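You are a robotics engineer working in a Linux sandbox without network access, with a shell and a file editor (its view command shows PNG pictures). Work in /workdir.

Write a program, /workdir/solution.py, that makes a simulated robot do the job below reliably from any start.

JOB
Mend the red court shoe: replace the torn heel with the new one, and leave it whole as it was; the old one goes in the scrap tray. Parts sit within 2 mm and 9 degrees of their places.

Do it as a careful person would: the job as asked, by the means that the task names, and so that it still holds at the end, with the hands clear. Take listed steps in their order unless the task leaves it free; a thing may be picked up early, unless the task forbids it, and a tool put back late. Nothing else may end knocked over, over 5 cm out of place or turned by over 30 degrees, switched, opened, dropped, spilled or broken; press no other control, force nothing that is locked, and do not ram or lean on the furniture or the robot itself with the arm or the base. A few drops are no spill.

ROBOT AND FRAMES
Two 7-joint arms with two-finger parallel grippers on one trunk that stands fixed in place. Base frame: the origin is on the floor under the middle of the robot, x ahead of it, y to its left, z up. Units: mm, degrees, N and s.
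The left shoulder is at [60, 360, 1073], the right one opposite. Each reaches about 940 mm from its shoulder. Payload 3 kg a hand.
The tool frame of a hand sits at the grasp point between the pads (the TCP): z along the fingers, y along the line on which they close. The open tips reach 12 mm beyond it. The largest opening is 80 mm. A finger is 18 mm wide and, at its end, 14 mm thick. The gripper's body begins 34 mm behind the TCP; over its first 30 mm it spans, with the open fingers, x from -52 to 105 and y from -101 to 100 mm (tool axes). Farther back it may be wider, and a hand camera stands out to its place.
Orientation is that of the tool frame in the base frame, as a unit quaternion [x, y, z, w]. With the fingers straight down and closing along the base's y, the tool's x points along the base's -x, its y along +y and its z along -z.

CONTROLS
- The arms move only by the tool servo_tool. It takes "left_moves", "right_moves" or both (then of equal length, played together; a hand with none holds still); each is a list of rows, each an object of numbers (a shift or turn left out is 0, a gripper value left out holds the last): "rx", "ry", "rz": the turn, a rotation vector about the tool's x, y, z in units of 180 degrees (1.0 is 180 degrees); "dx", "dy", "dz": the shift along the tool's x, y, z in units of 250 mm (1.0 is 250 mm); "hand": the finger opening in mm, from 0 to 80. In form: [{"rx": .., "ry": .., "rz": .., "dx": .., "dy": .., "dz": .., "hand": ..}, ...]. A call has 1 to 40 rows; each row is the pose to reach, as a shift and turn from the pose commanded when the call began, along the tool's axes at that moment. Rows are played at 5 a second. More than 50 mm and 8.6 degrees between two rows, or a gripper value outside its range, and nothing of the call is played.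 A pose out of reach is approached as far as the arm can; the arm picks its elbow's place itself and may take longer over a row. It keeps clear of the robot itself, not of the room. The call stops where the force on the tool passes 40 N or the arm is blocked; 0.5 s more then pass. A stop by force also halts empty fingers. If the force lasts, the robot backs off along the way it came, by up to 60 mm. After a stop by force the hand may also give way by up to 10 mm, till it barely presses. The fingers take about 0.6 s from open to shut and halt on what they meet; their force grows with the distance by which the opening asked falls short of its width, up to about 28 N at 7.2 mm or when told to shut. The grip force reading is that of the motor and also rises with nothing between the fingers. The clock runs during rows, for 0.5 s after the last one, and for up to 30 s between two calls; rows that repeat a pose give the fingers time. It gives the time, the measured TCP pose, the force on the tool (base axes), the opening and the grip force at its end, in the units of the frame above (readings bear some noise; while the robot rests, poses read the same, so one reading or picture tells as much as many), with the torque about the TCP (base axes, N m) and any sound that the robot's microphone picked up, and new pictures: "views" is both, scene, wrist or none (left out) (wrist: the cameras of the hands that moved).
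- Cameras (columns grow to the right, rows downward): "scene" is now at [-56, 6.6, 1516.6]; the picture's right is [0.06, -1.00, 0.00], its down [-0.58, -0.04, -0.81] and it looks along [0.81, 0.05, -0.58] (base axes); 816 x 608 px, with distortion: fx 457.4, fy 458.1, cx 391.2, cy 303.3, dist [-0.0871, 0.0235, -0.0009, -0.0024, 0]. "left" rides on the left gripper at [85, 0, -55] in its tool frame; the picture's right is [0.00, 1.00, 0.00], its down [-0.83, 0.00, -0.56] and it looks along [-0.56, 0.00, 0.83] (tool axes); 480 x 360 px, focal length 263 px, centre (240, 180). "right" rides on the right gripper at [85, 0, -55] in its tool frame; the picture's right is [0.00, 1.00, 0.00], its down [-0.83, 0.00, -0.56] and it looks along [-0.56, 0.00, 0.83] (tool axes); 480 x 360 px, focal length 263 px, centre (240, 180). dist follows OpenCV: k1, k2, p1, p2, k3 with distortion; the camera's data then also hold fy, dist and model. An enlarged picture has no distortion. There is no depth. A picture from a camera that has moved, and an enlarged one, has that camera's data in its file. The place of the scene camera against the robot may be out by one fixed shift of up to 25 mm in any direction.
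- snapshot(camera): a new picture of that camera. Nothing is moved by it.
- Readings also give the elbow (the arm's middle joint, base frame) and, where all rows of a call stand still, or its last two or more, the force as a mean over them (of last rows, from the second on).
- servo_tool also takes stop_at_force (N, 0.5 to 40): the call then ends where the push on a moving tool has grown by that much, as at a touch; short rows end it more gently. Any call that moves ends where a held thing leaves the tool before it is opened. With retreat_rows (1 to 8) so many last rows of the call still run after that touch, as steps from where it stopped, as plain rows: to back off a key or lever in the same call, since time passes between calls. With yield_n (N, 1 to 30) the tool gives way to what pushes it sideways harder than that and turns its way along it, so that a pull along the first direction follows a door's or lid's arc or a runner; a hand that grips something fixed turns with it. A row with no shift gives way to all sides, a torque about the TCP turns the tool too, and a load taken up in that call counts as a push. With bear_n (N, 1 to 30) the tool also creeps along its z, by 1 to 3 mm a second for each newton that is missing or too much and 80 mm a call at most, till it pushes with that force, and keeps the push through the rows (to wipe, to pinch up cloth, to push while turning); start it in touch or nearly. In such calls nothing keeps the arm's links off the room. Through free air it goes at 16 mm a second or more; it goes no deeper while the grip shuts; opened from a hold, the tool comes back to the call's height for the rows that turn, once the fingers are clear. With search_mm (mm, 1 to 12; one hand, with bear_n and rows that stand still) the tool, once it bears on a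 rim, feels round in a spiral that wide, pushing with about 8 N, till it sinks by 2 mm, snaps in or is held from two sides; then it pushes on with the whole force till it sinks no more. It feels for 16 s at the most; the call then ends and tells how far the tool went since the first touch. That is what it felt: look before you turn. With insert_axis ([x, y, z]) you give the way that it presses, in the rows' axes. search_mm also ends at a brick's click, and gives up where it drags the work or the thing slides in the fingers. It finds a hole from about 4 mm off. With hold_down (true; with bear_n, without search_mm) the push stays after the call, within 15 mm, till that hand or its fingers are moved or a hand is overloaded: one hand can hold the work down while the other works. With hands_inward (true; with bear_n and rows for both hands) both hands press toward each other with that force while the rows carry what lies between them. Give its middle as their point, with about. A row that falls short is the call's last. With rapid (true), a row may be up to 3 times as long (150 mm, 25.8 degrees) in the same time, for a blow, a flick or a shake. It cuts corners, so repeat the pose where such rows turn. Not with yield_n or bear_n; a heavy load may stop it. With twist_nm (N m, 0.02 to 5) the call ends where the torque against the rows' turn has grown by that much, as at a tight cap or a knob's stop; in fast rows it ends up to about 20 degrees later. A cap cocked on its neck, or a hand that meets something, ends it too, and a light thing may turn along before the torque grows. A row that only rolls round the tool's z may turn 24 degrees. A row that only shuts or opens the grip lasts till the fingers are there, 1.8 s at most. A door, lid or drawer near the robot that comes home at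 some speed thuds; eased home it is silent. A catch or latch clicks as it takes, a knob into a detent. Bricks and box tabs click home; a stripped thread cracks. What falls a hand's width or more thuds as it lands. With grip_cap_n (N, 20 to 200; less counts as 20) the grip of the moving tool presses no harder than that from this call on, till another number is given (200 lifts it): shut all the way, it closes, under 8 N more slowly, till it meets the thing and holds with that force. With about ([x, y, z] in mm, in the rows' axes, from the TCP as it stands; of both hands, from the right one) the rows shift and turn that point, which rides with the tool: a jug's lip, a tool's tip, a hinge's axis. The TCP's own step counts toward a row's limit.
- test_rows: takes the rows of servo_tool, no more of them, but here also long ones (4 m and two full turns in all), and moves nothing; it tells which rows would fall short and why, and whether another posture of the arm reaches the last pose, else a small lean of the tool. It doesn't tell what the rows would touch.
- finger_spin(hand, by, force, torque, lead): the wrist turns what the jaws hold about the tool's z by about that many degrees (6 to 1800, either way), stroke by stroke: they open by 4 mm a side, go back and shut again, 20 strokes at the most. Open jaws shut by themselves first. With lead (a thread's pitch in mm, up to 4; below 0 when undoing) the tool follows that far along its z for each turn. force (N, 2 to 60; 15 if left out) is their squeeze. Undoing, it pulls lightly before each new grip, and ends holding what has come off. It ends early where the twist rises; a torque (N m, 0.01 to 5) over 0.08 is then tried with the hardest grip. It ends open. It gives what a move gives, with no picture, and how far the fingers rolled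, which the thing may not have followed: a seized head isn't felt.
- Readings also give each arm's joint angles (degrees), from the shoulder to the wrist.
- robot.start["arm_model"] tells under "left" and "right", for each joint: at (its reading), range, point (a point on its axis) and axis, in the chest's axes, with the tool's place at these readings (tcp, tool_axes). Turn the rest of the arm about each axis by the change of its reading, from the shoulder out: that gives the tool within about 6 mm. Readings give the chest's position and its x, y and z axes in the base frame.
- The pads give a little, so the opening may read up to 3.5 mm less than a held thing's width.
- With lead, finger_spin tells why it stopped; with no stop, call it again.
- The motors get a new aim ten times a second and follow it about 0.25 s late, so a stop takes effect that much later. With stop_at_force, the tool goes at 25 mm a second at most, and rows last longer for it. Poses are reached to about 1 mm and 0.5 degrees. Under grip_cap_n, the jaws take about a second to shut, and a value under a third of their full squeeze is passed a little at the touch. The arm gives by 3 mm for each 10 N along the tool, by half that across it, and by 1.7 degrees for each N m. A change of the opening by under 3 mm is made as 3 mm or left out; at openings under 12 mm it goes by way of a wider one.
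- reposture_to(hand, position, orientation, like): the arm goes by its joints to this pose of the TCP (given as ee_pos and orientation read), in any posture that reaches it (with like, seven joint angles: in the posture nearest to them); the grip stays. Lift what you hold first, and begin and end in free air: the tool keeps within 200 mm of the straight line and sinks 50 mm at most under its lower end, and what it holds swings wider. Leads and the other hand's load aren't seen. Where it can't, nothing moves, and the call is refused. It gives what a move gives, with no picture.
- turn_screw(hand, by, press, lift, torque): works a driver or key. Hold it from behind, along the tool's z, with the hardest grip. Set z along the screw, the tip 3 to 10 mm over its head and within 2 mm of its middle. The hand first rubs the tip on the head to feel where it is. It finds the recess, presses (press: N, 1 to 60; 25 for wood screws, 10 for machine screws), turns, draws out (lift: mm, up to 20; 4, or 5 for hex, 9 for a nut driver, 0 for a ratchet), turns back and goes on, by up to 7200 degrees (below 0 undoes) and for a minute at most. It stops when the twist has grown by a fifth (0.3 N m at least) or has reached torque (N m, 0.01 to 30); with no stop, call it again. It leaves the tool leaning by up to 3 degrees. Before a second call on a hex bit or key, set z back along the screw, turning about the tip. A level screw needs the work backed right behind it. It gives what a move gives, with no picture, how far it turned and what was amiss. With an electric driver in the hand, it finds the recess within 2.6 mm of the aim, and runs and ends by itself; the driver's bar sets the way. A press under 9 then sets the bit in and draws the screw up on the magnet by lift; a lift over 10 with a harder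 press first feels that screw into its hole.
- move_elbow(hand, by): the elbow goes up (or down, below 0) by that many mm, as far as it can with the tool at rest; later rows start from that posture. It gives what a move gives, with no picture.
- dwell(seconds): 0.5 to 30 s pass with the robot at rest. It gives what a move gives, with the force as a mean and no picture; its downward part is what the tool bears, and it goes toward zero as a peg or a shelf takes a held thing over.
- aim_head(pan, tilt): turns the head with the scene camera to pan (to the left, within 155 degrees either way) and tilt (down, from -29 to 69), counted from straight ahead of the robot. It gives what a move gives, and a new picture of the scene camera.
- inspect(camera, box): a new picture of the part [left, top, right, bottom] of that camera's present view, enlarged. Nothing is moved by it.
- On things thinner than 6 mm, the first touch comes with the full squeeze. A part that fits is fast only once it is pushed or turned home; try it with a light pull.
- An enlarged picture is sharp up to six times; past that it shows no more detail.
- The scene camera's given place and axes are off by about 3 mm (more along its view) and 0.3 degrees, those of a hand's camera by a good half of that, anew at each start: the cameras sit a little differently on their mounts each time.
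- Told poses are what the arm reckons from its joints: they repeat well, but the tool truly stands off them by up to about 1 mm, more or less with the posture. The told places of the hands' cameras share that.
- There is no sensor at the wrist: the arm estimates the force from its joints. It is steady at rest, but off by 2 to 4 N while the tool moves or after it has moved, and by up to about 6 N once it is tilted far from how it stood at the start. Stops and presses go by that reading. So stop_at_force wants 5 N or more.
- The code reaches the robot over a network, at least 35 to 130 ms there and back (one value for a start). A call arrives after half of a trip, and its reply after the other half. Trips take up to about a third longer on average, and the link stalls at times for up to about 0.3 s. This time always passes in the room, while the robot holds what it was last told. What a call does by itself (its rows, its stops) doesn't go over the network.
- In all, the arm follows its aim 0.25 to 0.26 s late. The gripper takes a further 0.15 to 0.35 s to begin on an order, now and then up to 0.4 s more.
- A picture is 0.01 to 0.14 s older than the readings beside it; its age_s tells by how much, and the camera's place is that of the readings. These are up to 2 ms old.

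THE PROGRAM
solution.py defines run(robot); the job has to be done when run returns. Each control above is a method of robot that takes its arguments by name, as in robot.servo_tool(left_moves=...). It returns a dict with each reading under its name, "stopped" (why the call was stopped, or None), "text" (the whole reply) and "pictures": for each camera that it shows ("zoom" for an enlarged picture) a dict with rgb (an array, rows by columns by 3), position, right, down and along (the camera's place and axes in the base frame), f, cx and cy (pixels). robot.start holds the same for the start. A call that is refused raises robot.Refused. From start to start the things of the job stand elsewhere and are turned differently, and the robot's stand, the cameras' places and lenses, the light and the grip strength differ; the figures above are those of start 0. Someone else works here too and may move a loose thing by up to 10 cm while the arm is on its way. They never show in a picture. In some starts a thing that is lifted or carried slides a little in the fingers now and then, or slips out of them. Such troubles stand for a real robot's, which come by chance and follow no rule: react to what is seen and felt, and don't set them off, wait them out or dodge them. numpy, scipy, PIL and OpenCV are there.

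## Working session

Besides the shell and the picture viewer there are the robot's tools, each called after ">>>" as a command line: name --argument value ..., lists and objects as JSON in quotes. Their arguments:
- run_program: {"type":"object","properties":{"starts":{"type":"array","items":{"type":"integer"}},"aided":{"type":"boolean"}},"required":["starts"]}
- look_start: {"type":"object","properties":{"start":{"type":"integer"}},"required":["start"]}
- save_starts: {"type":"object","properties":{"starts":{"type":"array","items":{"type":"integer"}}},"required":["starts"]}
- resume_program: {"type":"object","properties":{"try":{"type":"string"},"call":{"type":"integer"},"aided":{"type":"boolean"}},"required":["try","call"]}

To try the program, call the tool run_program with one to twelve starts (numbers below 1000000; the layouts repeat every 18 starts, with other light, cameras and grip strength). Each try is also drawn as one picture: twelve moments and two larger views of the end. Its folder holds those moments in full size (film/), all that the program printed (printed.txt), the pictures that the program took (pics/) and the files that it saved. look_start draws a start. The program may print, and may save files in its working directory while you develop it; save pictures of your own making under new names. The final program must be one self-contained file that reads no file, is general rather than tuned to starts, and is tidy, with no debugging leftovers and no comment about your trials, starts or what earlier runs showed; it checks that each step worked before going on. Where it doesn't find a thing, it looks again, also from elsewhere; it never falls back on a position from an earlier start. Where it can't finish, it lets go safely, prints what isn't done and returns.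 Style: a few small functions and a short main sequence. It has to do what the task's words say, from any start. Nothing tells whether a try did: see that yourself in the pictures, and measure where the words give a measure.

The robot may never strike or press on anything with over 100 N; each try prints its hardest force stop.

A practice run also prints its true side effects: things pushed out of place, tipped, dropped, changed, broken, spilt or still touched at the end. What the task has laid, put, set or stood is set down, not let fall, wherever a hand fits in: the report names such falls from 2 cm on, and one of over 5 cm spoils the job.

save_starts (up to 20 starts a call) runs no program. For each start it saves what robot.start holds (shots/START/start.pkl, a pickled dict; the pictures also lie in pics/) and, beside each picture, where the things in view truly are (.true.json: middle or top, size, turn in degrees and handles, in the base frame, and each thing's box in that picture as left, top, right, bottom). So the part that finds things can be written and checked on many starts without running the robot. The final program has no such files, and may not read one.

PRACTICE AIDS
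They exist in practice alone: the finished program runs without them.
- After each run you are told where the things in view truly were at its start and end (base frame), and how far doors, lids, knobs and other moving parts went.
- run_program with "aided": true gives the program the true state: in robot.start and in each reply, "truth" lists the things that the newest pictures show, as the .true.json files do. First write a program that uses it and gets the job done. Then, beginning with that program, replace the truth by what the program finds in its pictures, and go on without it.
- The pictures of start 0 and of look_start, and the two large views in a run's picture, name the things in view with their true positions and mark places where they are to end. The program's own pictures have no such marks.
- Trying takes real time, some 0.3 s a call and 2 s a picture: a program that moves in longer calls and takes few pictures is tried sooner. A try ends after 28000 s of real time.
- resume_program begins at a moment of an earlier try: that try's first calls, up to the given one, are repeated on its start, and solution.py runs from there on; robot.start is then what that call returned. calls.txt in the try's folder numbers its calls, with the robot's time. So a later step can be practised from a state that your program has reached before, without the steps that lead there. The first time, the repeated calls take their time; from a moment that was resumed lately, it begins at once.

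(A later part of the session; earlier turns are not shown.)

>>> run_program --starts '[0,1,3,4,6,9]' --aided true

```text
start 0: the program ran to its end; ended at 95 s after 46 calls; force stops 0; side effects: none; picture: runs/041_start0/film.png
truly, at the start (base frame, mm): new heel middle [657.0, 96.0, 873.0], turned -39.0 degrees; small heel tip middle [761.0, -126.0, 1006.0], turned 90.0 degrees; torn heel middle [761.0, -126.0, 984.0], turned 90.0 degrees; scrap tray top [700.0, -228.0, 854.0], turned -93.0 degrees; red court shoe middle [762.0, -35.0, 945.0], turned 90.0 degrees; scrap tray middle [700.0, -228.0, 864.0], turned -93.0 degrees
truly, at the end (base frame, mm): new heel middle [657.0, 96.0, 873.0], turned -39.0 degrees; small heel tip middle [652.0, -130.0, 857.0], turned 84.0 degrees; torn heel middle [761.0, -126.0, 984.0], turned 90.0 degrees; scrap tray top [700.0, -228.0, 854.0], turned -93.0 degrees; drilled block middle [663.0, -54.0, 862.0], turned -57.0 degrees; scrap tray middle [700.0, -228.0, 864.0], turned -93.0 degrees; red court shoe middle [762.0, -35.0, 945.0], turned 90.0 degrees; top stock chest drawer middle [755.0, 50.0, 723.0], slid to 0.0 (shut 0.0, open 343.0); leaflet middle [940.0, -48.0, 983.0], turned -91.0 degrees; second stock chest drawer middle [755.0, 50.0, 547.0], slid to 0.0 (shut 0.0, open 343.0)
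truly, parts that move: top stock chest drawer slides from 0 (shut) to 343 (open) mm: 0 at the start, 0 to 0 on the way, 0 at the end; second stock chest drawer slides from 0 (shut) to 343 (open) mm: 0 at the start, 0 to 0 on the way, 0 at the end

start 1: the program ran to its end; ended at 486 s after 168 calls; force stops 0; side effects: none; picture: runs/041_start1/film.png
truly, at the start (base frame, mm): new heel middle [719.0, 233.0, 873.0], turned -90.0 degrees; small heel tip middle [761.0, -27.0, 1006.0], turned 90.0 degrees; torn heel middle [761.0, -26.0, 984.0], turned 90.0 degrees; scrap tray top [731.0, -136.0, 854.0], turned -87.0 degrees; scrap tray middle [731.0, -136.0, 864.0], turned -87.0 degrees; red court shoe middle [762.0, 65.0, 945.0], turned 90.0 degrees
truly, at the end (base frame, mm): new heel middle [719.0, 233.0, 873.0], turned -90.0 degrees; small heel tip middle [637.0, -19.0, 860.0], turned -151.0 degrees; torn heel middle [761.0, -26.0, 984.0], turned 90.0 degrees; scrap tray top [731.0, -136.0, 854.0], turned -87.0 degrees; drilled block middle [656.0, 93.0, 862.0], turned -93.0 degrees; red court shoe middle [762.0, 64.0, 945.0], turned 90.0 degrees; scrap tray middle [731.0, -136.0, 864.0], turned -87.0 degrees; top stock chest drawer middle [755.0, 150.0, 723.0], slid to 0.0 (shut 0.0, open 343.0); leaflet middle [940.0, 107.0, 983.0], turned -90.0 degrees; second stock chest drawer middle [755.0, 150.0, 547.0], slid to 0.0 (shut 0.0, open 343.0)
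truly, parts that move: top stock chest drawer slides from 0 (shut) to 343 (open) mm: 0 at the start, 0 to 0 on the way, 0 at the end; second stock chest drawer slides from 0 (shut) to 343 (open) mm: 0 at the start, 0 to 0 on the way, 0 at the end

start 3: the program ran to its end; ended at 262 s after 102 calls; force stops 0; side effects: none; picture: runs/041_start3/film.png
truly, at the start (base frame, mm): new heel middle [606.0, 148.0, 873.0], turned -50.0 degrees; small heel tip middle [711.0, -27.0, 1006.0], turned 90.0 degrees; torn heel middle [711.0, -26.0, 984.0], turned 90.0 degrees; scrap tray top [679.0, -135.0, 854.0], turned -89.0 degrees; scrap tray middle [679.0, -135.0, 864.0], turned -89.0 degrees; red court shoe middle [712.0, 65.0, 945.0], turned 90.0 degrees; drilled block middle [607.0, 59.0, 862.0], turned -66.0 degrees
truly, at the end (base frame, mm): new heel middle [606.0, 148.0, 873.0], turned -50.0 degrees; small heel tip middle [580.0, 250.0, 860.0], turned 149.0 degrees; torn heel middle [711.0, -26.0, 984.0], turned 90.0 degrees; scrap tray top [679.0, -135.0, 854.0], turned -89.0 degrees; drilled block middle [607.0, 59.0, 862.0], turned -66.0 degrees; red court shoe middle [712.0, 65.0, 945.0], turned 90.0 degrees; top stock chest drawer middle [705.0, 150.0, 723.0], slid to 0.0 (shut 0.0, open 343.0); leaflet middle [873.0, 107.0, 983.0], turned -90.0 degrees; scrap tray middle [679.0, -135.0, 864.0], turned -89.0 degrees; second stock chest drawer middle [705.0, 150.0, 547.0], slid to 0.0 (shut 0.0, open 343.0)
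truly, parts that move: top stock chest drawer slides from 0 (shut) to 343 (open) mm: 0 at the start, 0 to 0 on the way, 0 at the end; second stock chest drawer slides from 0 (shut) to 343 (open) mm: 0 at the start, 0 to 0 on the way, 0 at the end

start 4: the program ran to its end; ended at 196 s after 95 calls; force stops 0; side effects: none; picture: runs/041_start4/film.png
truly, at the start (base frame, mm): new heel middle [676.0, 137.0, 873.0], turned -27.0 degrees; small heel tip middle [711.0, -176.0, 1006.0], turned 90.0 degrees; torn heel middle [711.0, -176.0, 984.0], turned 90.0 degrees; scrap tray top [702.0, -279.0, 854.0], turned -86.0 degrees; scrap tray middle [702.0, -279.0, 864.0], turned -86.0 degrees; red court shoe middle [712.0, -85.0, 945.0], turned 90.0 degrees; drilled block middle [606.0, -144.0, 862.0], turned -67.0 degrees
truly, at the end (base frame, mm): new heel middle [676.0, 137.0, 873.0], turned -27.0 degrees; small heel tip middle [595.0, -86.0, 860.0], turned 92.0 degrees; torn heel middle [711.0, -176.0, 984.0], turned 90.0 degrees; scrap tray top [702.0, -279.0, 854.0], turned -86.0 degrees; drilled block middle [606.0, -145.0, 862.0], turned -67.0 degrees; red court shoe middle [712.0, -85.0, 945.0], turned 90.0 degrees; scrap tray middle [702.0, -279.0, 864.0], turned -86.0 degrees; top stock chest drawer middle [705.0, 0.0, 723.0], slid to 0.0 (shut 0.0, open 343.0); leaflet middle [899.0, -102.0, 983.0], turned -90.0 degrees; second stock chest drawer middle [705.0, 0.0, 547.0], slid to 0.0 (shut 0.0, open 343.0)
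truly, parts that move: top stock chest drawer slides from 0 (shut) to 343 (open) mm: 0 at the start, 0 to 0 on the way, 0 at the end; second stock chest drawer slides from 0 (shut) to 343 (open) mm: 0 at the start, 0 to 0 on the way, 0 at the end

start 6: the program ran to its end; ended at 273 s after 109 calls; force stops 0; side effects: none; picture: runs/041_start6/film.png
truly, at the start (base frame, mm): new heel middle [725.0, 230.0, 873.0], turned 80.0 degrees; small heel tip middle [761.0, -77.0, 1006.0], turned 90.0 degrees; torn heel middle [761.0, -76.0, 984.0], turned 90.0 degrees; scrap tray top [713.0, -185.0, 854.0], turned -81.0 degrees; scrap tray middle [713.0, -185.0, 864.0], turned -81.0 degrees
truly, at the end (base frame, mm): new heel middle [725.0, 230.0, 873.0], turned 80.0 degrees; small heel tip middle [629.0, 201.0, 860.0], turned -60.0 degrees; torn heel middle [761.0, -76.0, 984.0], turned 90.0 degrees; scrap tray top [713.0, -185.0, 854.0], turned -81.0 degrees; drilled block middle [666.0, 1.0, 862.0], turned -111.0 degrees; red court shoe middle [762.0, 14.0, 945.0], turned 90.0 degrees; top stock chest drawer middle [755.0, 100.0, 723.0], slid to 0.0 (shut 0.0, open 343.0); leaflet middle [934.0, -5.0, 983.0], turned -94.0 degrees; second stock chest drawer middle [755.0, 100.0, 547.0], slid to 0.0 (shut 0.0, open 343.0); scrap tray middle [713.0, -185.0, 864.0], turned -81.0 degrees
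truly, parts that move: top stock chest drawer slides from 0 (shut) to 343 (open) mm: 0 at the start, 0 to 0 on the way, 0 at the end; second stock chest drawer slides from 0 (shut) to 343 (open) mm: 0 at the start, 0 to 0 on the way, 0 at the end

start 9: the program ran to its end; ended at 161 s after 77 calls; force stops 0; side effects: none; picture: runs/041_start9/film.png
truly, at the start (base frame, mm): new heel middle [683.0, 289.0, 873.0], turned 65.0 degrees; small heel tip middle [711.0, -27.0, 1006.0], turned 90.0 degrees; torn heel middle [711.0, -26.0, 984.0], turned 90.0 degrees; scrap tray top [637.0, -130.0, 854.0], turned -91.0 degrees; red court shoe middle [712.0, 65.0, 945.0], turned 90.0 degrees; drilled block middle [602.0, 101.0, 862.0], turned -69.0 degrees; scrap tray middle [637.0, -130.0, 864.0], turned -91.0 degrees
truly, at the end (base frame, mm): new heel middle [683.0, 289.0, 873.0], turned 65.0 degrees; small heel tip middle [583.0, 221.0, 858.0], turned 93.0 degrees; torn heel middle [711.0, -26.0, 984.0], turned 90.0 degrees; scrap tray top [637.0, -130.0, 854.0], turned -91.0 degrees; drilled block middle [602.0, 101.0, 862.0], turned -69.0 degrees; red court shoe middle [712.0, 64.0, 945.0], turned 90.0 degrees; leaflet middle [887.0, 147.0, 983.0], turned -93.0 degrees; top stock chest drawer middle [705.0, 150.0, 723.0], slid to 0.0 (shut 0.0, open 343.0); scrap tray middle [637.0, -130.0, 864.0], turned -91.0 degrees
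truly, parts that move: top stock chest drawer slides from 0 (shut) to 343 (open) mm: 0 at the start, 0 to 0 on the way, 0 at the end; second stock chest drawer slides from 0 (shut) to 343 (open) mm: 0 at the start, 0 to 0 on the way, 0 at the end
```

```bash
cd /workdir; cat > dev/trials.sh <<'E'
for d in runs/$1*; do echo $d; grep 'TRIAL\|RESULT\|!!\|Error' $d/log.txt | sed -e 's/truth@[0-9]* //g; s/   !! Setback the heel tip/ ./; s/  */ /g; s/is not where it was/gone/; s/lies otherwise than it seemed/other/; s/is hard to get at/hard/; s/had to be turned up first/turned/' | cut -c1-70 | tr '\n' ' ' | sed 's/ TRIAL/\nTRIAL/g'; echo; done
E
bash dev/trials.sh 041
```

```text
runs/041_start0
TRIAL [ 652. -130. 857.] y84 t43  . gone  . other  !! Trouble there is no room for a hand at the heel tip RESULT False [ 652. -130. 857.] y84 t43 [663. -54. 862.] y-57 t0 t 93. 
runs/041_start1
TRIAL [617. -27. 860.] y135 t180  . gone  . gone  . other  . gone  . gone  . gone  . gone  . other  . hard  . gone RESULT False [637. -19. 860.] y-151 t180 [656. 93. 862.] y-93 t0 t 484 
runs/041_start3
TRIAL [568. -59. 860.] y-172 t180  . gone  . other  . hard  . gone  . other  . hard  . gone  . other  . gone  . other RESULT False [580. 250. 860.] y149 t180 [607. 59. 862.] y-66 t0 t 260. 
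runs/041_start4
TRIAL [651. -31. 860.] y93 t180  . gone  . other  . gone  . other  !! Setback the fingers did not get hold of the heel tip  !! Setback the fingers did not get hold of the heel tip  !! Setback the fingers did not get hold of the heel tip  !! Setback the fingers did not get hold of the heel tip  !! Setback the fingers did not get hold of the heel tip  !! Setback the fingers did not get hold of the heel tip RESULT False [595. -86. 860.] y92 t180 [ 606. -145. 862.] y-67 t0 t 19 
runs/041_start6
TRIAL [625. 153. 860.] y8 t180  . gone  . other  . hard  . gone  . other  . hard  . gone  . other  . other  . hard RESULT False [629. 201. 860.] y-60 t180 [666. 1. 862.] y-111 t0 t 273. 
runs/041_start9
TRIAL [577. 27. 862.] y163 t90  . gone  . hard  . turned  !! Setback the right arm cannot follow its way: row 1 steps farther t  !! Setback the right arm cannot follow its way: row 1 steps farther t  !! Setback the right arm cannot follow its way: row 1 steps farther t  !! Setback the right arm cannot follow its way: row 1 steps farther t  !! Setback the right arm cannot follow its way: row 1 steps farther t  !! Setback the right arm cannot follow its way: row 1 steps farther t  !! Setback the right arm cannot follow its way: row 1 steps farther t RESULT False [583. 221. 858.] y93 t45 [602. 101. 862.] y-69 t0 t 161.2 
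```

```bash
cd /workdir; ls; ls src dev; wc -l src/*.py; cat src/a_*.py
```

```text
__pycache__
dev
pics
runs
shots
solution.py
src
start0
dev:
base.py
build.sh
drop.py
e1.py
e2.py
e3.py
e4.py
e5.py
e6.py
e7.py
fallback_v1.py
fits.sh
lib.py
mk.sh
mont.py
ortho.py
shape.py
show.sh
src_v1
src_v2
src_v3
sub.py
sum.py
t_fing.py
t_hand.py
t_plan.py
t_room.py
t_scene.py
t_tilt.py
t_tip.py
t_tip2.py
t_torn.py
t_torn2.py
t_tray.py
trials.sh
vis0.py
wrap.py
x1.py
x2.py
x3.py
x4.py
x5.py
x6.py
x7.py

src:
a_geom.py
b_vision.py
c_arm.py
d_shop.py
e_job.py
  161 src/a_geom.py
  178 src/b_vision.py
  165 src/c_arm.py
  156 src/d_shop.py
  314 src/e_job.py
  974 total
"""Replace the torn heel of the court shoe.

One hand holds the shoe down while the other pulls the heel tip and parks it in the drilled block.
The torn heel goes into the scrap tray, the new one goes over the post, and the tip is clicked in again.
Things are found by matching the outlines of their shapes with the edges in the pictures.
Poses are 4 x 4 matrices in the base frame; lengths are in mm, angles in degrees.
"""
from itertools import product

import cv2
import numpy as np
from numpy.linalg import inv, norm
from scipy.ndimage import map_coordinates
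from scipy.spatial.transform import Rotation


class Trouble(Exception):
    """The job cannot go on."""


class Setback(Trouble):
    """Something is not as it was taken to be: look again and repeat the step."""


# ---------------------------------------------------------------- poses

ALL_ROUND = range(0, 360, 15)


def frame(at=(0, 0, 0), yaw=0, pitch=0, roll=0):
    pose = np.eye(4)
    pose[:3, :3] = Rotation.from_euler("ZYX", [yaw, pitch, roll], degrees=True).as_matrix()
    pose[:3, 3] = at
    return pose


def carry(pose, points):
    return np.asarray(points, float) @ pose[:3, :3].T + pose[:3, 3]


def shifted(pose, by):
    return np.c_[pose[:, :3], pose[:, 3] + np.r_[by, 0]]


def lifted(pose, height):
    return shifted(pose, (0, 0, height))


def yaw_of(pose, axis=0):
    return np.degrees(np.arctan2(pose[1, axis], pose[0, axis]))


def tilt_of(pose):
    return np.degrees(np.arccos(np.clip(pose[2, 2], -1, 1)))


def apart(one, other):
    """The distance and the angle between two poses."""
    step = inv(one) @ other
    return norm(step[:3, 3]), np.degrees(Rotation.from_matrix(step[:3, :3]).magnitude())


def near(one, other, distance, angle=180):
    return all(np.less_equal(apart(one, other), (distance, angle)))


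# ---------------------------------------------------------------- shapes

def oblong(length, width, z, x=0, y=0):
    return np.array([(x + a * length / 2, y + b * width / 2, z) for a, b in ((1, 1), (-1, 1), (-1, -1), (1, -1))])


def rounded(length, width, radius, z, x=0):
    corners = oblong(length - 2 * radius, width - 2 * radius, z, x)
    turns = np.radians(np.add.outer([0, 90, 180, 270], [0, 30, 60, 90])).ravel()
    return corners.repeat(4, 0) + radius * np.c_[np.cos(turns), np.sin(turns), 0 * turns]


def disc(diameter, z, x=0):
    turns = np.arange(16) * np.pi / 8
    return (x, 0, z) + diameter / 2 * np.c_[np.cos(turns), np.sin(turns), 0 * turns]


def dee(front, back, half, z):
    """The section of a heel: flat towards +x, round at the back."""
    turns = np.linspace(-np.pi / 2, np.pi / 2, 15)
    x = back + 0.72 * (front - back) * (1 - np.abs(np.cos(turns)) ** 0.77)
    y = half * np.sign(turns) * np.abs(np.sin(turns)) ** 0.77
    return np.c_[np.r_[x, front, front], np.r_[y, half, -half], np.full(17, z)]


def flare(depth):
    wide = 15 * (depth / HEEL_HEIGHT) ** 1.7
    return dee(13.3 + 1.05 * wide, -12.6 - wide, 13 + wide, -depth)


def box(low, high, **turn):
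    return frame(**turn), low, high


class Shape:
    """How a thing looks, how it may lie, where it is held and what the hands keep clear of.

    Its layers are listed from the top down. A layer is a stack of rings and a tint: the weights of red,
    green and blue by which it outshines what lies around it. Searches go in steps of the grain.
    Rests are the tilts at which it can lie, each with the height of its lowest point over the bench.
    """

    def __init__(self, name, layers, grain, boxes=(), rests=((0, 0),), handle=None, width=None, least_merit=0.2):
        self.name, self.layers, self.grain, self.boxes = name, layers, grain, boxes
        self.rests, self.handle, self.width, self.least_merit = rests, handle, width, least_merit
        self.corners = np.concatenate([ring for rings, _ in layers for ring in rings])
        self.middle = (self.corners.min(0) + self.corners.max(0)) / 2
        self.size = norm(self.corners - self.middle, axis=1).max() + 4

    def lowest(self, pose):
        return carry(pose, self.corners)[:, 2].min()

    def resting(self, pose, point):
        """The pose, shifted so that the thing rests over the point."""
        return shifted(pose, point - np.r_[carry(pose, self.middle)[:2], self.lowest(pose)])


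RED, GREEN, BLACK, LIGHT = (1, -1, 0), (-1.5, 1.5, 0), (-0.6, -0.4, 0), (0.3, 0.3, 0.4)
WOOD, PALE, GREY, DULL = (0.6, 0.6, 0), (0, 0, 1), (-3, 0, 3), (-1, 0, 0)
RUBBER, WARM, UNSEEN = (-2, -0.5, 1.7), (3, 1, -3.3), (0, 0, 0)

BENCH = 850        # rough height of a bench: close looks give the real one
SEAT_HEIGHT = 157  # from the bench to the heel's top; the seat is the frame there, with x towards the toe
HEEL_HEIGHT, TRAY_HEIGHT, HEAD_HEIGHT, PIN_LENGTH = 46, 28, 8.3, 12

HEEL_RINGS = [flare(depth) for depth in np.linspace(0, HEEL_HEIGHT, 7)]
HEAD_RINGS = [dee(13.2, -12.7, 13, 0), dee(13.2, -12.7, 13, 7.3), dee(12.4, -11.9, 12.2, HEAD_HEIGHT)]
PIN_RINGS = [disc(3.8, 0), disc(3.8, 2.5 - PIN_LENGTH), disc(0.8, -PIN_LENGTH)]
HOLLOW = ([oblong(12.7, 8.7, 0)], DULL)
HEEL_BUILD = dict(grain=3, boxes=[box((-28, -28, -HEEL_HEIGHT), (29, 28, 0))], rests=((0, 0), (108, 0)),
                  handle=(0, 0, -4.5))

HEEL = Shape("new heel", [HOLLOW, (HEEL_RINGS, RED)], width=29, **HEEL_BUILD)
TORN = Shape("torn heel", [HOLLOW, (HEEL_RINGS, WARM)], width=40, **HEEL_BUILD)
TIP = Shape("heel tip", [(HEAD_RINGS, RUBBER), (PIN_RINGS, LIGHT)], 2, [box((-13, -13, 0), (13, 13, HEAD_HEIGHT))],
            rests=((0, 12), (43, 0), (180, 0), (90, 0)), handle=(0, 0, 5), width=25, least_merit=0.3)
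HEAD = Shape("heel tip's head", [(HEAD_RINGS, BLACK)], 1.5, least_merit=0.33)
BORE = Shape("post's bore", [([disc(4.1, -0.3)], BLACK)], 0.4)
BLOCK = Shape("drilled block", [([disc(4.6, 0)], BLACK),
                                ([oblong(20.5, 20.5, 0), oblong(22, 22, -1), oblong(22, 22, -16)], PALE),
                                ([oblong(51.3, 51.3, -16), oblong(51.3, 51.3, -24)], WOOD)], 3,
              [box((-26, -26, -24), (26, 26, -16)), box((-11, -11, -16), (11, 11, 0))])
TRAY = Shape("scrap tray", [([rounded(150, 100, 10, 0)], GREY), ([oblong(140, 90, -TRAY_HEIGHT)], UNSEEN)], 5,
             [box((far - 5, -wide, -TRAY_HEIGHT), (far, wide, 0), yaw=yaw)
              for far, wide, yaw in ((75, 50, 0), (50, 75, 90), (75, 50, 180), (50, 75, 270))])
LEAFLET = Shape("leaflet", [([oblong(420, 0, z, y=-0.47 * z) for z in heights], tint)
                            for heights, tint in (((60, 265), UNSEEN), ((0, 60), PALE))], 4,
                [box((-213, -80, -5), (213, 5, 295), roll=25)])
STAND = Shape("shoe stand", [([disc(22, -60, 168), disc(22, -149, 168)], GREEN),
                             ([rounded(224, 74, 14, z, 90.5) for z in (-149, -SEAT_HEIGHT)], GREEN)], 5,
              [box((-7, -5, -50), (7, 5, 0)), box((-42, -37, -SEAT_HEIGHT), (60, 37, -40)),
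               box((-110, -42, -140), (0, 42, 0), at=(126, 0, 9), pitch=-30),
               box((120, -43, -SEAT_HEIGHT), (175, 43, 11)), box((175, -30, -SEAT_HEIGHT), (211, 30, 11))])
PADS = Shape("finger pads", [([oblong(19, 8.5, z, y=y) for z in (-4.9, 9)], BLACK) for y in (-44.7, 44.7)], 1.5)
```

```bash
cd /workdir; cat src/c_*.py
```

```text
# ---------------------------------------------------------------- arms

DOWN = frame(pitch=180)  # fingers straight down, the hand's camera on the -x side
FINGERTIP, CAMERA = 12.3, (85, 0, -55)
STRETCH, WRIST_HEIGHT, WRIST_OFFSET = 712, 207, 88  # shoulder to wrist; wrist behind and beside the TCP
HOVER = 45


def grip_at(point, turn=0, lean=12):
    """The tool's pose with the fingertips at the point, leaning towards its camera."""
    return frame(point, turn, -lean) @ DOWN @ frame((0, 0, -FINGERTIP))


def lean_of(grip):
    return np.degrees(np.arctan2(-grip[2, 0], -grip[2, 2]))


def lattice(low, high):
    return np.array(list(product(*(np.linspace(a, b, int((b - a) / 18) + 2) for a, b in zip(low, high)))))


HAND = np.concatenate([lattice((-32, -102, -100), (32, 102, -34)), lattice((-52, -30, -100), (-32, 30, -45)),
                       lattice((65, -22, -80), (105, 22, -35)), lattice((-52, -52, -280), (52, 52, -100))])
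FINGERS = np.concatenate([lattice((-9, -40, -10), (9, 40, FINGERTIP)), lattice((-12, -55, -34), (12, 55, -20))])


class Arm:
    def __init__(self, robot, side):
        self.robot, self.side = robot, side
        self.sign = 1 if side == "left" else -1
        self.shoulder = np.array([60, 360 * self.sign, 1073])
        self.rest = grip_at((450, 380 * self.sign, 1180))
        self.load = self.in_hand = None
        self.mishaps = 0
        self.read(robot.start)
        self.first_pose, self.first_picture = self.pose, robot.start["pictures"][side]
        self.told_error = self.first_picture["position"] - carry(self.pose, CAMERA)
        self.mount_error = np.zeros(3)

    def read(self, reply):
        self.pose = frame(reply[self.side + "_ee_pos"])
        self.pose[:3, :3] = Rotation.from_quat(reply[self.side + "_orientation"]).as_matrix()
        self.width, self.joints = reply[self.side + "_grip_width"], reply[self.side + "_joint angles"]

    def call(self, control, **arguments):
        """Use a control that moves the arm, and check that the load is still held."""
        try:
            reply = getattr(self.robot, control)(**arguments)
        except self.robot.Refused as refusal:
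            raise Setback(f"the {self.side} arm cannot follow its way: {refusal}") from None
        self.read(self.robot.dwell(seconds=1) if self.load and "left the tool" in str(reply["stopped"]) else reply)
        if self.load and self.width < 3:
            lost = self.load
            self.let_go()
            raise Setback(f"the {lost.name} slipped out of the {self.side} hand")
        return reply

    def wrist_turn(self, pose):
        """The hand's yaw at the middle of the wrist's range, and the pose's yaw counted from there."""
        out = pose[:3, 3] - self.shoulder
        middle = np.degrees(np.arctan2(out[1], out[0])) - 45 * self.sign
        return middle, (yaw_of(pose @ DOWN) - middle + 180) % 360 - 180

    def stretch_left(self, pose):
        x, y, z = (self.shoulder - pose[:3, 3]) @ pose[:3, :3]
        return STRETCH - np.hypot(np.hypot(x, y) - WRIST_OFFSET, z + WRIST_HEIGHT)

    def spare_reach(self, pose):
        return min(self.stretch_left(pose), 158 - abs(self.wrist_turn(pose)[1]))

    def drawn_in(self, pose, margin=0):
        """The pose, shifted towards the shoulder till the margin is left to the arm's stretch."""
        way = self.shoulder - carry(pose, (0, 0, -WRIST_HEIGHT))
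        return shifted(pose, max(0, margin - self.stretch_left(pose)) * way / norm(way))

    def line(self, start, end, step):
        """Poses from start to end, turning the way round that the wrist can go."""
        ends = []
        for pose in start, end:
            _, pitch, roll = Rotation.from_matrix((pose @ DOWN)[:3, :3]).as_euler("ZYX", degrees=True)
            ends.append(np.r_[pose[:3, 3], sum(self.wrist_turn(pose)), pitch, roll])
        way = np.abs(ends[1] - ends[0])
        count = int(max(norm(way[:3]) / step, way[3:].sum() / 7)) + 1
        return [self.drawn_in(frame(at[:3], *at[3:]) @ DOWN) for at in np.linspace(*ends, count + 1)[1:]]

    def play(self, poses, opening=None, **options):
        """Play the poses as rows; tell whether the robot stopped on the way."""
        for first in range(0, len(poses), 36):
            rows = []
            for pose in poses[first:first + 36]:
                step = inv(self.pose) @ pose
                values = np.r_[step[:3, 3] / 250, Rotation.from_matrix(step[:3, :3]).as_rotvec() / np.pi]
                rows.append(dict(zip(("dx", "dy", "dz", "rx", "ry", "rz"), values.tolist())))
                if opening is not None:
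                    rows[-1]["hand"] = opening
            if self.call("servo_tool", **{self.side + "_moves": rows + rows[-1:]}, **options)["stopped"]:
                return True
        return False

    def move(self, *goals, step=30, opening=None):
        """Go through free air; give up if that fails again and again."""
        poses = [pose for start, end in zip((self.pose,) + goals, goals) for pose in self.line(start, end, step)]
        if self.play(poses, opening) or not near(self.pose, poses[-1], 8, 5):
            self.mishaps += 1
            if self.joints[3] < 30:
                self.bend_elbow()
            raise (Setback if self.mishaps < 3 else Trouble)(f"the {self.side} arm did not reach its goal")

    def bend_elbow(self):
        """Free an arm whose elbow has gone past straight."""
        goal = self.drawn_in(lifted(self.pose, 20), 12)
        self.call("reposture_to", hand=self.side, position=goal[:3, 3].tolist(),
                  orientation=Rotation.from_matrix(goal[:3, :3]).as_quat().tolist(),
                  like=[*self.joints[:3], 55, *self.joints[4:]])

    def rise(self, height, step=10):
        """Shift the aim straight up or down, also against a load."""
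        if self.play(self.line(self.pose, lifted(self.pose, height), step)):
            raise Setback(f"the {self.side} arm was stopped")

    def feel(self, goal, force=6, step=2):
        """Go slowly towards the goal; tell whether something was met."""
        return self.play(self.line(self.pose, goal, step), stop_at_force=force)

    def fingers(self, opening):
        self.play([self.pose] * 4, opening)

    def let_go(self):
        part, self.load = self.load, None
        self.fingers(max(2 * part.width, self.width + 16))
        self.rise(HOVER, 15)

    def aim_for(self, goal):
        """The tool's pose that brings the held part to the goal."""
        return goal @ inv(self.in_hand)

    def look(self, point, size):
        """An enlarged picture from the hand's camera."""
        camera = dict(self.first_picture, position=carry(self.pose, CAMERA))
        for axis in "right", "down", "along":
            camera[axis] = (self.pose @ inv(self.first_pose))[:3, :3] @ camera[axis]
        picture = enlarge(self.robot, self.side, camera, point, size)
        picture["position"] -= self.told_error + self.pose[:3, :3] @ self.mount_error
        return picture

    def look_past(self, point, size):
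        """The same, with the fingers and their load marked as hiding the view."""
        picture = self.look(point, size)
        for side in -1, 1:
            y = side * (self.width / 2 + 7.5)
            hide(picture, self.pose, np.r_[oblong(21, 17, FINGERTIP, y=y), oblong(24, 32, -34, y=y + 7.5 * side)])
        if self.load:
            hide(picture, self.pose @ self.in_hand, 1.06 * self.load.corners)
        return picture

    def calibrate(self):
        """Measure where the hand's camera sits from its view of the open fingers."""
        self.move(self.rest, opening=80)
        picture = self.look(self.pose[:3, 3], PADS.size)
        seen, share = refine(PADS, self.pose, [picture], (3, 3, 3, 0.01, 0.01, 0.01), 7, self.pose)
        if share > 0.5:
            self.mount_error = carry(inv(self.pose), seen[:3, 3])
```

```bash
cd /workdir; cat src/d_*.py
```

```text
# ---------------------------------------------------------------- the workplace

LEAST_ROOM, AMPLE_ROOM = 4, 14


class Workplace:
    """The two arms, and what is known of the things on the bench."""

    def __init__(self, robot):
        self.robot = robot
        self.arms = self.left, self.right = Arm(robot, "left"), Arm(robot, "right")
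        self.scene_error = np.zeros(3)
        self.places = {}
        self.unconfirmed = []
        self.handled = None

    @property
    def seat(self):
        return self.places[STAND]

    @property
    def bench(self):
        return self.seat[2, 3] - SEAT_HEIGHT

    def on_bench(self, along, before):
        return carry(self.seat, (along, before, -SEAT_HEIGHT))

    def holder(self):
        return next((arm for arm in self.arms if arm.load), None)

    def clearance(self, points):
        """How far the points are from the things on the bench, other than the part being handled."""
        least = np.inf
        for shape, place in self.places.items():
            for pose, low, high in shape.boxes if shape is not self.handled else ():
                local = carry(inv(place @ pose), points)
                out = np.maximum(low - local, local - high)
                least = min(least, (norm(np.maximum(out, 0), axis=1) + np.minimum(out.max(1), 0)).min())
        return least

    def room(self, arm, pose, fingers=True):
        """The margin that an arm has at a pose, against obstacles and the end of its reach."""
        hand = carry(pose, HAND)
        room = min(arm.spare_reach(pose) + 4, arm.spare_reach(lifted(pose, 60)) + 8, hand[:, 2].min() - self.bench)
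        if room < -20:
            return room
        return min(room, self.clearance(hand), self.clearance(carry(pose, FINGERS)) + 6 if fingers else np.inf)

    def raised(self, arm, pose):
        """The pose, lifted as far as the hand needs to be clear."""
        while self.clearance(carry(arm.drawn_in(pose), np.r_[HAND, FINGERS])) < LEAST_ROOM:
            pose = lifted(pose, 15)
        return pose

    def travel(self, arm, goal, opening=None):
        """Go to the goal over the lowest level that is clear."""
        points = np.r_[HAND, FINGERS, carry(arm.in_hand, arm.load.corners) if arm.load else FINGERS]
        if arm.spare_reach(goal) < -40 or self.clearance(carry(arm.drawn_in(goal), HAND)) < -5:
            raise Trouble(f"the {arm.side} hand cannot go where it is needed")
        lowest = min(arm.pose[2, 3], goal[2, 3])
        for level in np.arange(lowest, max(lowest + 1, self.seat[2, 3] + 120), 10):
            start, end = (lifted(pose, max(0, level - pose[2, 3])) for pose in (arm.pose, goal))
            way = [carry(pose, points) for pose in [start] + arm.line(start, end, 20)]
            gaps = [min(self.clearance(there), there[:, 2].min() - self.bench) for there in way]
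            if min(gaps) >= np.clip(min(gaps[0], gaps[-1]), LEAST_ROOM, AMPLE_ROOM):
                break
        arm.move(start, end, goal, opening=opening)

    def withdraw(self, but=None):
        for arm in self.arms:
            if arm is not but and not near(arm.pose, arm.rest, 10, 10):
                self.travel(arm, arm.rest)

    def overview(self, point, size):
        """Turn the head to the point and enlarge what lies around it."""
        x, y, z = point - self.robot.start["pictures"]["scene"]["position"]
        reply = self.robot.aim_head(pan=np.degrees(np.arctan2(y, x)), tilt=np.degrees(np.arctan2(-z, np.hypot(x, y))))
        picture = enlarge(self.robot, "scene", reply["pictures"]["scene"], point, size)
        picture["position"] -= self.scene_error
        return picture

    def views(self):
        """Pictures of the bench, first from the head and then from the hands, each with the stretch it shows."""
        self.withdraw()
        for along, size in (100, 280), (-60, 170), (160, 170), (380, 200):
            yield self.overview(self.on_bench(along, 70), size), along, size
        for arm, along in (self.right, -100), (self.right, 60), (self.left, 220), (self.left, 380):
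            self.withdraw(but=arm)
            self.travel(arm, grip_at(self.on_bench(along, 150) + (0, 0, 280)))
            yield arm.look_past(self.on_bench(along, 60), 150), along, 100

    def guesses(self, shape, points, turns=ALL_ROUND):
        """The ways in which a thing may lie over the points of the bench, grouped by the side it rests on."""
        return [[shape.resting(frame(yaw=turn, pitch=tilt) @ frame(yaw=roll), np.r_[point[:2], self.bench + height])
                 for point, turn in product(points, turns)]
                for tilt, height in shape.rests for roll in range(0, 360, 45 if tilt % 180 else 360)]

    def hide_known(self, picture):
        """Mask the things whose places are known, and the finds that no close look has borne out."""
        for shape, pose in self.unconfirmed:
            hide(picture, pose, shape.corners)
        for shape, place in self.places.items():
            margin = 8 if shape in (HEEL, TORN) else 0
            for pose, low, high in shape.boxes if shape not in (LEAFLET, TRAY) else ():
                hide(picture, place @ pose, list(product(*zip(np.subtract(low, margin), np.add(high, margin)))))

    def survey(self, *shapes):
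        """Look for things on the bench till all are seen well."""
        merits, found = {shape: 0.7 * shape.least_merit for shape in shapes}, {}
        for picture, along, size in self.views():
            self.hide_known(picture)
            tiles = [self.on_bench(along + x, 55) for x in np.arange(-1, 1.1, 1 if size < 250 else 0.67) * size]
            for shape in shapes:
                pose, merit = match(shape, [picture], self.guesses(shape, tiles), 100)
                if merit > merits[shape]:
                    found[shape], merits[shape] = pose, merit
            shapes = [shape for shape in shapes if merits[shape] < 1.5 * shape.least_merit]
            if not shapes:
                break
        self.places.update(found)
        self.unconfirmed += found.items()

    def place_of(self, shape):
        if shape not in self.places:
            self.survey(shape)
        if shape not in self.places:
            raise Trouble(f"the {shape.name} is not to be seen")
        return self.places[shape]

    def measure(self, arm, shape, groups, hover, radius):
        """A thing's pose from two close looks, the second from the hover pose; None if it is not there."""
        self.withdraw(but=arm)
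        asides = [self.raised(arm, lifted(hover, 20) @ frame((0, side, 0))) for side in (50, -50)]
        aside = max(asides, key=lambda pose: 9 * min(arm.spare_reach(pose), 0) - pose[2, 3])
        pictures = []
        for pose in aside, self.raised(arm, hover):
            self.travel(arm, pose)
            pictures.append(arm.look_past(carry(groups[0][0], shape.middle), shape.size + radius))
        pose, merit = match(shape, pictures, groups, radius)
        return pose if merit > shape.least_merit else None

    def locate(self, arm, shape, hover):
        """Measure how a thing lies now; if it has gone, forget its place."""
        was = self.places[shape]
        groups = [[was]] + self.guesses(shape, [carry(was, shape.middle)], range(0, 360, 10))
        if shape.handle:
            groups += [[lifted(was @ frame(pitch=pitch, roll=roll), 3)] for pitch, roll in 20 * COMPASS.T]
        self.places[shape] = self.measure(arm, shape, groups, hover, 30)
        if self.places[shape] is None:
            del self.places[shape]
            raise Setback(f"the {shape.name} is not where it was")
        self.unconfirmed = []
        return self.places[shape]
```

```bash
cd /workdir; cat src/e_*.py
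```

```text
# ---------------------------------------------------------------- handling

LEANS = 12, 21, 28, -10, -30, -50
NUDGES = sorted(product((0, 1.7, -1.7, 3.4, -3.4), (0, 1.5, -1.5)), key=lambda by: np.hypot(by[0], 1.5 * by[1]))[:11]
UPRIGHT = 8  # the greatest tilt at which a part counts as standing
TRAY_FLOOR = 0, 0, 4 - TRAY_HEIGHT
SOLE_PRESS = frame((100, -4, 4), 180, roll=40) @ grip_at((0, 0, 0), lean=10)


def grip_on(part, pose, turn=0, lean=12):
    """A grip on the part's handle, in the part's frame, as deep as what lies under it allows.

    A torn heel that lies is taken by its wide end, which stands out over the rim of the tray.
    """
    heading, handle = yaw_of(pose, 2 if UPRIGHT < tilt_of(pose) < 180 - UPRIGHT else 0), carry(pose, part.handle)
    if part is TORN and tilt_of(pose) > 45:
        handle = carry(lifted(pose, 9), (0, 0, 2 - HEEL_HEIGHT))
    grasp = grip_at(handle, heading + turn, lean) @ frame((0, 0, 8))
    floor = (HEAD if part is TIP else part).lowest(pose) + 1
    return inv(pose) @ lifted(grasp, max(0, floor - carry(grasp, FINGERS)[:, 2].min()))


def askew(grip):
    """Zero for fingers that close square to the part's sides."""
    return 1 - np.abs(grip[:2, 1]).max()


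def across(grip, low, high):
    """Whether the fingers close across the part's axis, with a lean against it between low and high."""
    return abs(grip[2, 1]) < 0.15 and low < lean_of(grip) < high


def close_on(arm, part, pose, grip):
    """Come down around a part and close the fingers on it."""
    grasp = pose @ grip
    arm.move(lifted(grasp, 35), opening=2 * part.width)
    arm.feel(grasp)
    if near(arm.pose, grasp, 3):
        arm.fingers(0)
        if 0.55 < arm.width / part.width < 1.6:
            off_middle = carry(inv(arm.pose), grasp[:3, 3])[1]
            arm.load, arm.in_hand = part, shifted(inv(arm.pose) @ pose, (0, -off_middle, 0))
            return
        arm.fingers(2 * part.width)
    arm.rise(HOVER)
    raise Setback(f"the fingers did not get hold of the {part.name}")


def placings(arm, points, leans):
    """The poses in which the held part can be put on the points, with the hand at these leans."""
    return [arm.load.resting(grip_at((0, 0, 0), turn, lean) @ arm.in_hand, point)
            for point, turn, lean in product(points, ALL_ROUND, leans)]


def best_goal(work, arm, goals, merit=lambda goal: 0):
    """The goal for the held part that is best by the room for the hand, its merit and its nearness."""
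    worths = []
    for goal in goals:
        aim = arm.aim_for(goal)
        room = min(work.room(arm, aim), AMPLE_ROOM)
        worths.append(room + merit(goal) - sum(apart(arm.pose, aim)) / 150 if room > 0 else -np.inf)
    if max(worths, default=-np.inf) == -np.inf:
        raise Trouble(f"there is no room to put the {arm.load.name} down")
    return goals[np.argmax(worths)]


def set_down(work, arm, goal):
    """Carry the held part to the goal, lower it till it stands, and let it go."""
    work.travel(arm, lifted(arm.aim_for(goal), 30))
    work.places[arm.load] = goal
    if not arm.feel(lifted(arm.aim_for(goal), -15)):
        raise Setback(f"nothing bears the {arm.load.name}")
    arm.let_go()


def put_aside(work, arm, leans, **merit):
    """Set the held part down on a free spot of the bench."""
    others = [(carry(pose, shape.middle), shape.size) for shape, pose in work.places.items()
              if shape not in (STAND, LEAFLET, arm.load)]
    spots = [work.on_bench(along, 125) for along in range(-20, 300, 30)] + [work.on_bench(320, 70)]
    spots = [spot for spot in spots if all(norm(spot - middle) > size + 45 for middle, size in others)]
    set_down(work, arm, best_goal(work, arm, placings(arm, spots, leans), **merit))


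def fetch(work, part, suits):
    """Lift a part off the bench with an arm and grip that suit, and give the arm.

    Where none of these has room, the part is put on a better spot instead.
    """
    def room(option, pose):
        return min(work.room(option[0], pose @ option[1]), AMPLE_ROOM)

    def worth(option):
        return room(option, was) - 40 * askew(option[1]) - abs(lean_of(was @ option[1]) - 12) / 20

    work.handled, was = part, work.place_of(part)
    options = [(arm, grip_on(part, was, *way), way) for arm in work.arms[::-1] for way in product(ALL_ROUND, LEANS)]
    wanted = [option for option in options if suits(*option[:2])]
    direct = [option for option in wanted if room(option, was) >= LEAST_ROOM]
    firm = [option for option in options if part is TIP or abs(option[1][2, 1]) < 0.27]
    arm, planned, way = max(direct or firm, key=worth)
    if room((arm, planned), was) < -15:
        del work.places[part]
        raise Setback(f"the {part.name} seems to lie where no hand can go")
    pose = work.locate(arm, part, lifted(was @ planned, HOVER))
    grip = grip_on(part, pose, *way)
    if not near(pose @ grip, was @ planned, 10, 10) or abs(tilt_of(pose) - tilt_of(was)) > 15:
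        raise Setback(f"the {part.name} lies otherwise than it seemed")
    if not wanted or room((arm, grip), pose) < -5:
        raise Trouble(f"there is no room for a hand at the {part.name}")
    close_on(arm, part, pose, grip)
    arm.rise(HOVER + 20, 8)
    if suits(arm, planned):
        return arm
    put_aside(work, arm, [lean_of(arm.pose)], merit=lambda goal: 2 * max(room(option, goal) for option in wanted))
    raise Setback(f"the {part.name} is hard to get at")


def stand_up(work, part):
    """Turn a fallen part as far towards upright as the hand can lean, so that it tips over that way."""
    most = max(85, tilt_of(work.places[part]) - 45)
    arm = fetch(work, part, lambda arm, grip: across(grip, -100, most))
    put_aside(work, arm, range(-50, 40, 11), merit=lambda goal: -max(tilt_of(goal), 10))
    raise Setback(f"the {part.name} had to be turned up first")


def insert(work, arm, goal, depth, force=5):
    """Feel the held part onto or into its counterpart till it sinks in, and let it go."""
    part, work.places[arm.load] = arm.load, goal
    for nudge in NUDGES:
        aim = shifted(arm.aim_for(goal), frame(yaw=yaw_of(arm.pose))[:3, :2] @ nudge)
        arm.move(lifted(aim, depth + 14), lifted(aim, depth + 8), step=8)
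        if arm.feel(lifted(aim, -10), force, 1.3) and arm.pose[2, 3] - aim[2, 3] < 8.3:
            return arm.let_go()
        arm.move(lifted(aim, depth + 14), step=8)
    put_aside(work, arm, [lean_of(arm.pose)])
    raise Setback(f"the {part.name} does not go into its place")


def fetch_for_seat(work, part):
    """Take an upright part squarely, so that the hand has room at the shoe; give the arm and the seat as it sees it."""
    arm = work.holder() or fetch(work, part, lambda arm, grip: askew(grip) < 0.01 and across(grip, 10, 23)
                                 and work.room(arm, work.seat @ grip, fingers=False) >= 2 * LEAST_ROOM)
    hover = lifted(arm.aim_for(work.seat), 50 - part.corners[:, 2].min())
    bore = work.measure(arm, BORE, [[work.seat]], hover, 7)
    if bore is None:
        raise Setback("the post is not to be seen")
    return arm, shifted(work.seat, np.r_[(bore - work.seat)[:2, 3], 0])


def is_home(work, pose):
    return abs(pose[2, 3] - work.seat[2, 3]) < 2.5 and near(pose, work.seat, 6, 8)


def is_on_shoe(work, part):
    return not work.holder() and part in work.places and near(work.places[part], work.seat, 15)


def look_at_tip(work, radius=6):
    """The pose of the tip on the shoe, home or not."""
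    work.places.pop(TIP, None)
    hover = lifted(work.seat @ grip_at((0, 0, 0)), HOVER + 10)
    tip = work.measure(work.right, HEAD, [[work.seat], [lifted(work.seat, 6)]], hover, radius)
    if tip is None:
        raise Setback("the heel tip is not on the shoe")
    work.places[TIP] = tip
    return tip


def press_tip(work, tip):
    """Press on the tip's head with closed fingers."""
    right, press = work.right, tip @ grip_at((7, 0, HEAD_HEIGHT))
    right.move(lifted(press, 20), opening=0)
    right.fingers(0)
    right.feel(lifted(press, -30), 24, 1.3)
    right.move(lifted(press, HOVER), step=8)
    right.fingers(2 * TIP.width)


# ---------------------------------------------------------------- the job

def find_stand(work):
    """find the shoe's stand"""
    for arm in work.arms:
        arm.calibrate()
    for side in 0, 300, -300:
        picture = work.overview(np.array([700, side, BENCH + 50]), 300)
        guesses = [frame((x, side + y, BENCH + SEAT_HEIGHT), yaw)
                   for x, y, yaw in product((600, 800), (-200, 0, 200), range(0, 360, 10))]
        seat, merit = match(STAND, [picture], [guesses], 100)
        if merit > 0.2:
            work.places = {STAND: seat, TORN: seat}
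            work.hide_known(picture)
            guesses = [seat @ frame((along, -80, -SEAT_HEIGHT), yaw)
                       for along, yaw in product(range(0, 250, 50), (-4, 0, 4))]
            work.places[LEAFLET] = match(LEAFLET, [picture], [guesses], 36)[0]
            return work.survey(BLOCK, TRAY, HEEL)
    raise Trouble("the stand is not to be seen")


def find_seat(work):
    """find the shoe's heel"""
    seat = look_at_tip(work, 45)
    work.scene_error = (work.seat - seat)[:3, 3]
    work.places = {shape: shifted(pose, -work.scene_error) for shape, pose in work.places.items()}
    work.places.update({STAND: seat, TORN: seat, TIP: seat})


def pull_tip(work):
    """pull the tip out of the heel"""
    if not is_on_shoe(work, TIP):
        return
    left, right, work.handled = *work.arms, TIP
    tip, press = look_at_tip(work), work.seat @ SOLE_PRESS
    work.travel(left, lifted(press, 50), opening=0)
    left.move(lifted(press, 15))
    try:
        if not left.feel(lifted(press, -15)):
            raise Setback("the left hand did not meet the sole")
        left.rise(-12, 2)
        close_on(right, TIP, tip, grip_on(TIP, tip))
        right.rise(30, 2)
    finally:
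        left.rise(60)
        work.withdraw(but=right)


def park_tip(work):
    """park the tip in the drilled block"""
    right, goals = work.right, [frame(work.place_of(BLOCK)[:3, 3], turn) for turn in ALL_ROUND]
    if not right.load:
        if tilt_of(work.place_of(TIP)) > 65:
            stand_up(work, TIP)
        fetch(work, TIP, lambda arm, grip: arm is right and across(grip, -45, 23)
              and any(work.room(arm, goal @ grip) >= LEAST_ROOM for goal in goals))
    goal = best_goal(work, right, goals)
    block = work.locate(right, BLOCK, lifted(right.aim_for(goal), HOVER))
    insert(work, right, frame(block[:3, 3], yaw_of(goal)), PIN_LENGTH)


def scrap_torn_heel(work):
    """put the torn heel into the scrap tray"""
    right = work.right
    work.place_of(TRAY)
    if is_on_shoe(work, TORN):
        work.handled, grip = TORN, grip_on(TORN, work.seat)
        work.travel(right, lifted(work.seat @ grip, HOVER))
        close_on(right, TORN, work.places.pop(TORN), grip)
        work.places[TORN] = work.seat
        right.rise(HEEL_HEIGHT + 20, 6)
    elif not right.load:
        fetch(work, TORN, lambda arm, grip: arm is right and across(grip, -180, 180))
    goal = best_goal(work, right, placings(right, [carry(work.places[TRAY], TRAY_FLOOR)], [lean_of(right.pose)]))
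    tray = work.locate(right, TRAY, lifted(right.aim_for(goal), HOVER + 40))
    set_down(work, right, TORN.resting(goal, carry(tray, TRAY_FLOOR)))
    if any(np.abs(carry(inv(tray) @ work.locate(right, TORN, right.pose), TORN.middle)) > (60, 35, 20)):
        raise Setback("the torn heel is not in the tray")


def fit_new_heel(work):
    """put the new heel over the post"""
    if not work.holder() and tilt_of(work.place_of(HEEL)) > UPRIGHT:
        stand_up(work, HEEL)
    arm, seat = fetch_for_seat(work, HEEL)
    insert(work, arm, seat, HEEL_HEIGHT)
    if not is_home(work, work.locate(arm, HEEL, arm.pose)):
        raise Setback("the new heel is not down on the sole")


def fit_tip(work):
    """click the tip into the new heel"""
    if not is_on_shoe(work, TIP):
        if not work.holder() and tilt_of(work.place_of(TIP)) > UPRIGHT:
            park_tip(work)
        insert(work, *fetch_for_seat(work, TIP), PIN_LENGTH, force=8)
    press_tip(work, look_at_tip(work))
    if not is_home(work, look_at_tip(work)):
        raise Setback("the heel tip is not home")


def clear_away(work):
    """take the hands away"""
    if work.holder():
        put_aside(work, work.holder(), LEANS)
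    work.withdraw()


def attempt(work, step):
    """Repeat a step till it ends without a setback; tell whether it did."""
    for _ in range(20):
        try:
            step(work)
            return True
        except Trouble as trouble:
            print(f"Trying to {step.__doc__}: {trouble}.")
            if not isinstance(trouble, Setback):
                break
    return False


def run(robot):
    work = Workplace(robot)
    steps = [find_stand, find_seat, pull_tip, park_tip, scrap_torn_heel, fit_new_heel, fit_tip]
    for step in list(steps):
        if attempt(work, step):
            steps.remove(step)
        elif step is not scrap_torn_heel or work.holder() or is_on_shoe(work, TORN):
            break
    if not attempt(work, clear_away):
        steps.append(clear_away)
    print("Not done: " + "; ".join(step.__doc__ for step in steps) + "." if steps else "The shoe is mended.")
```

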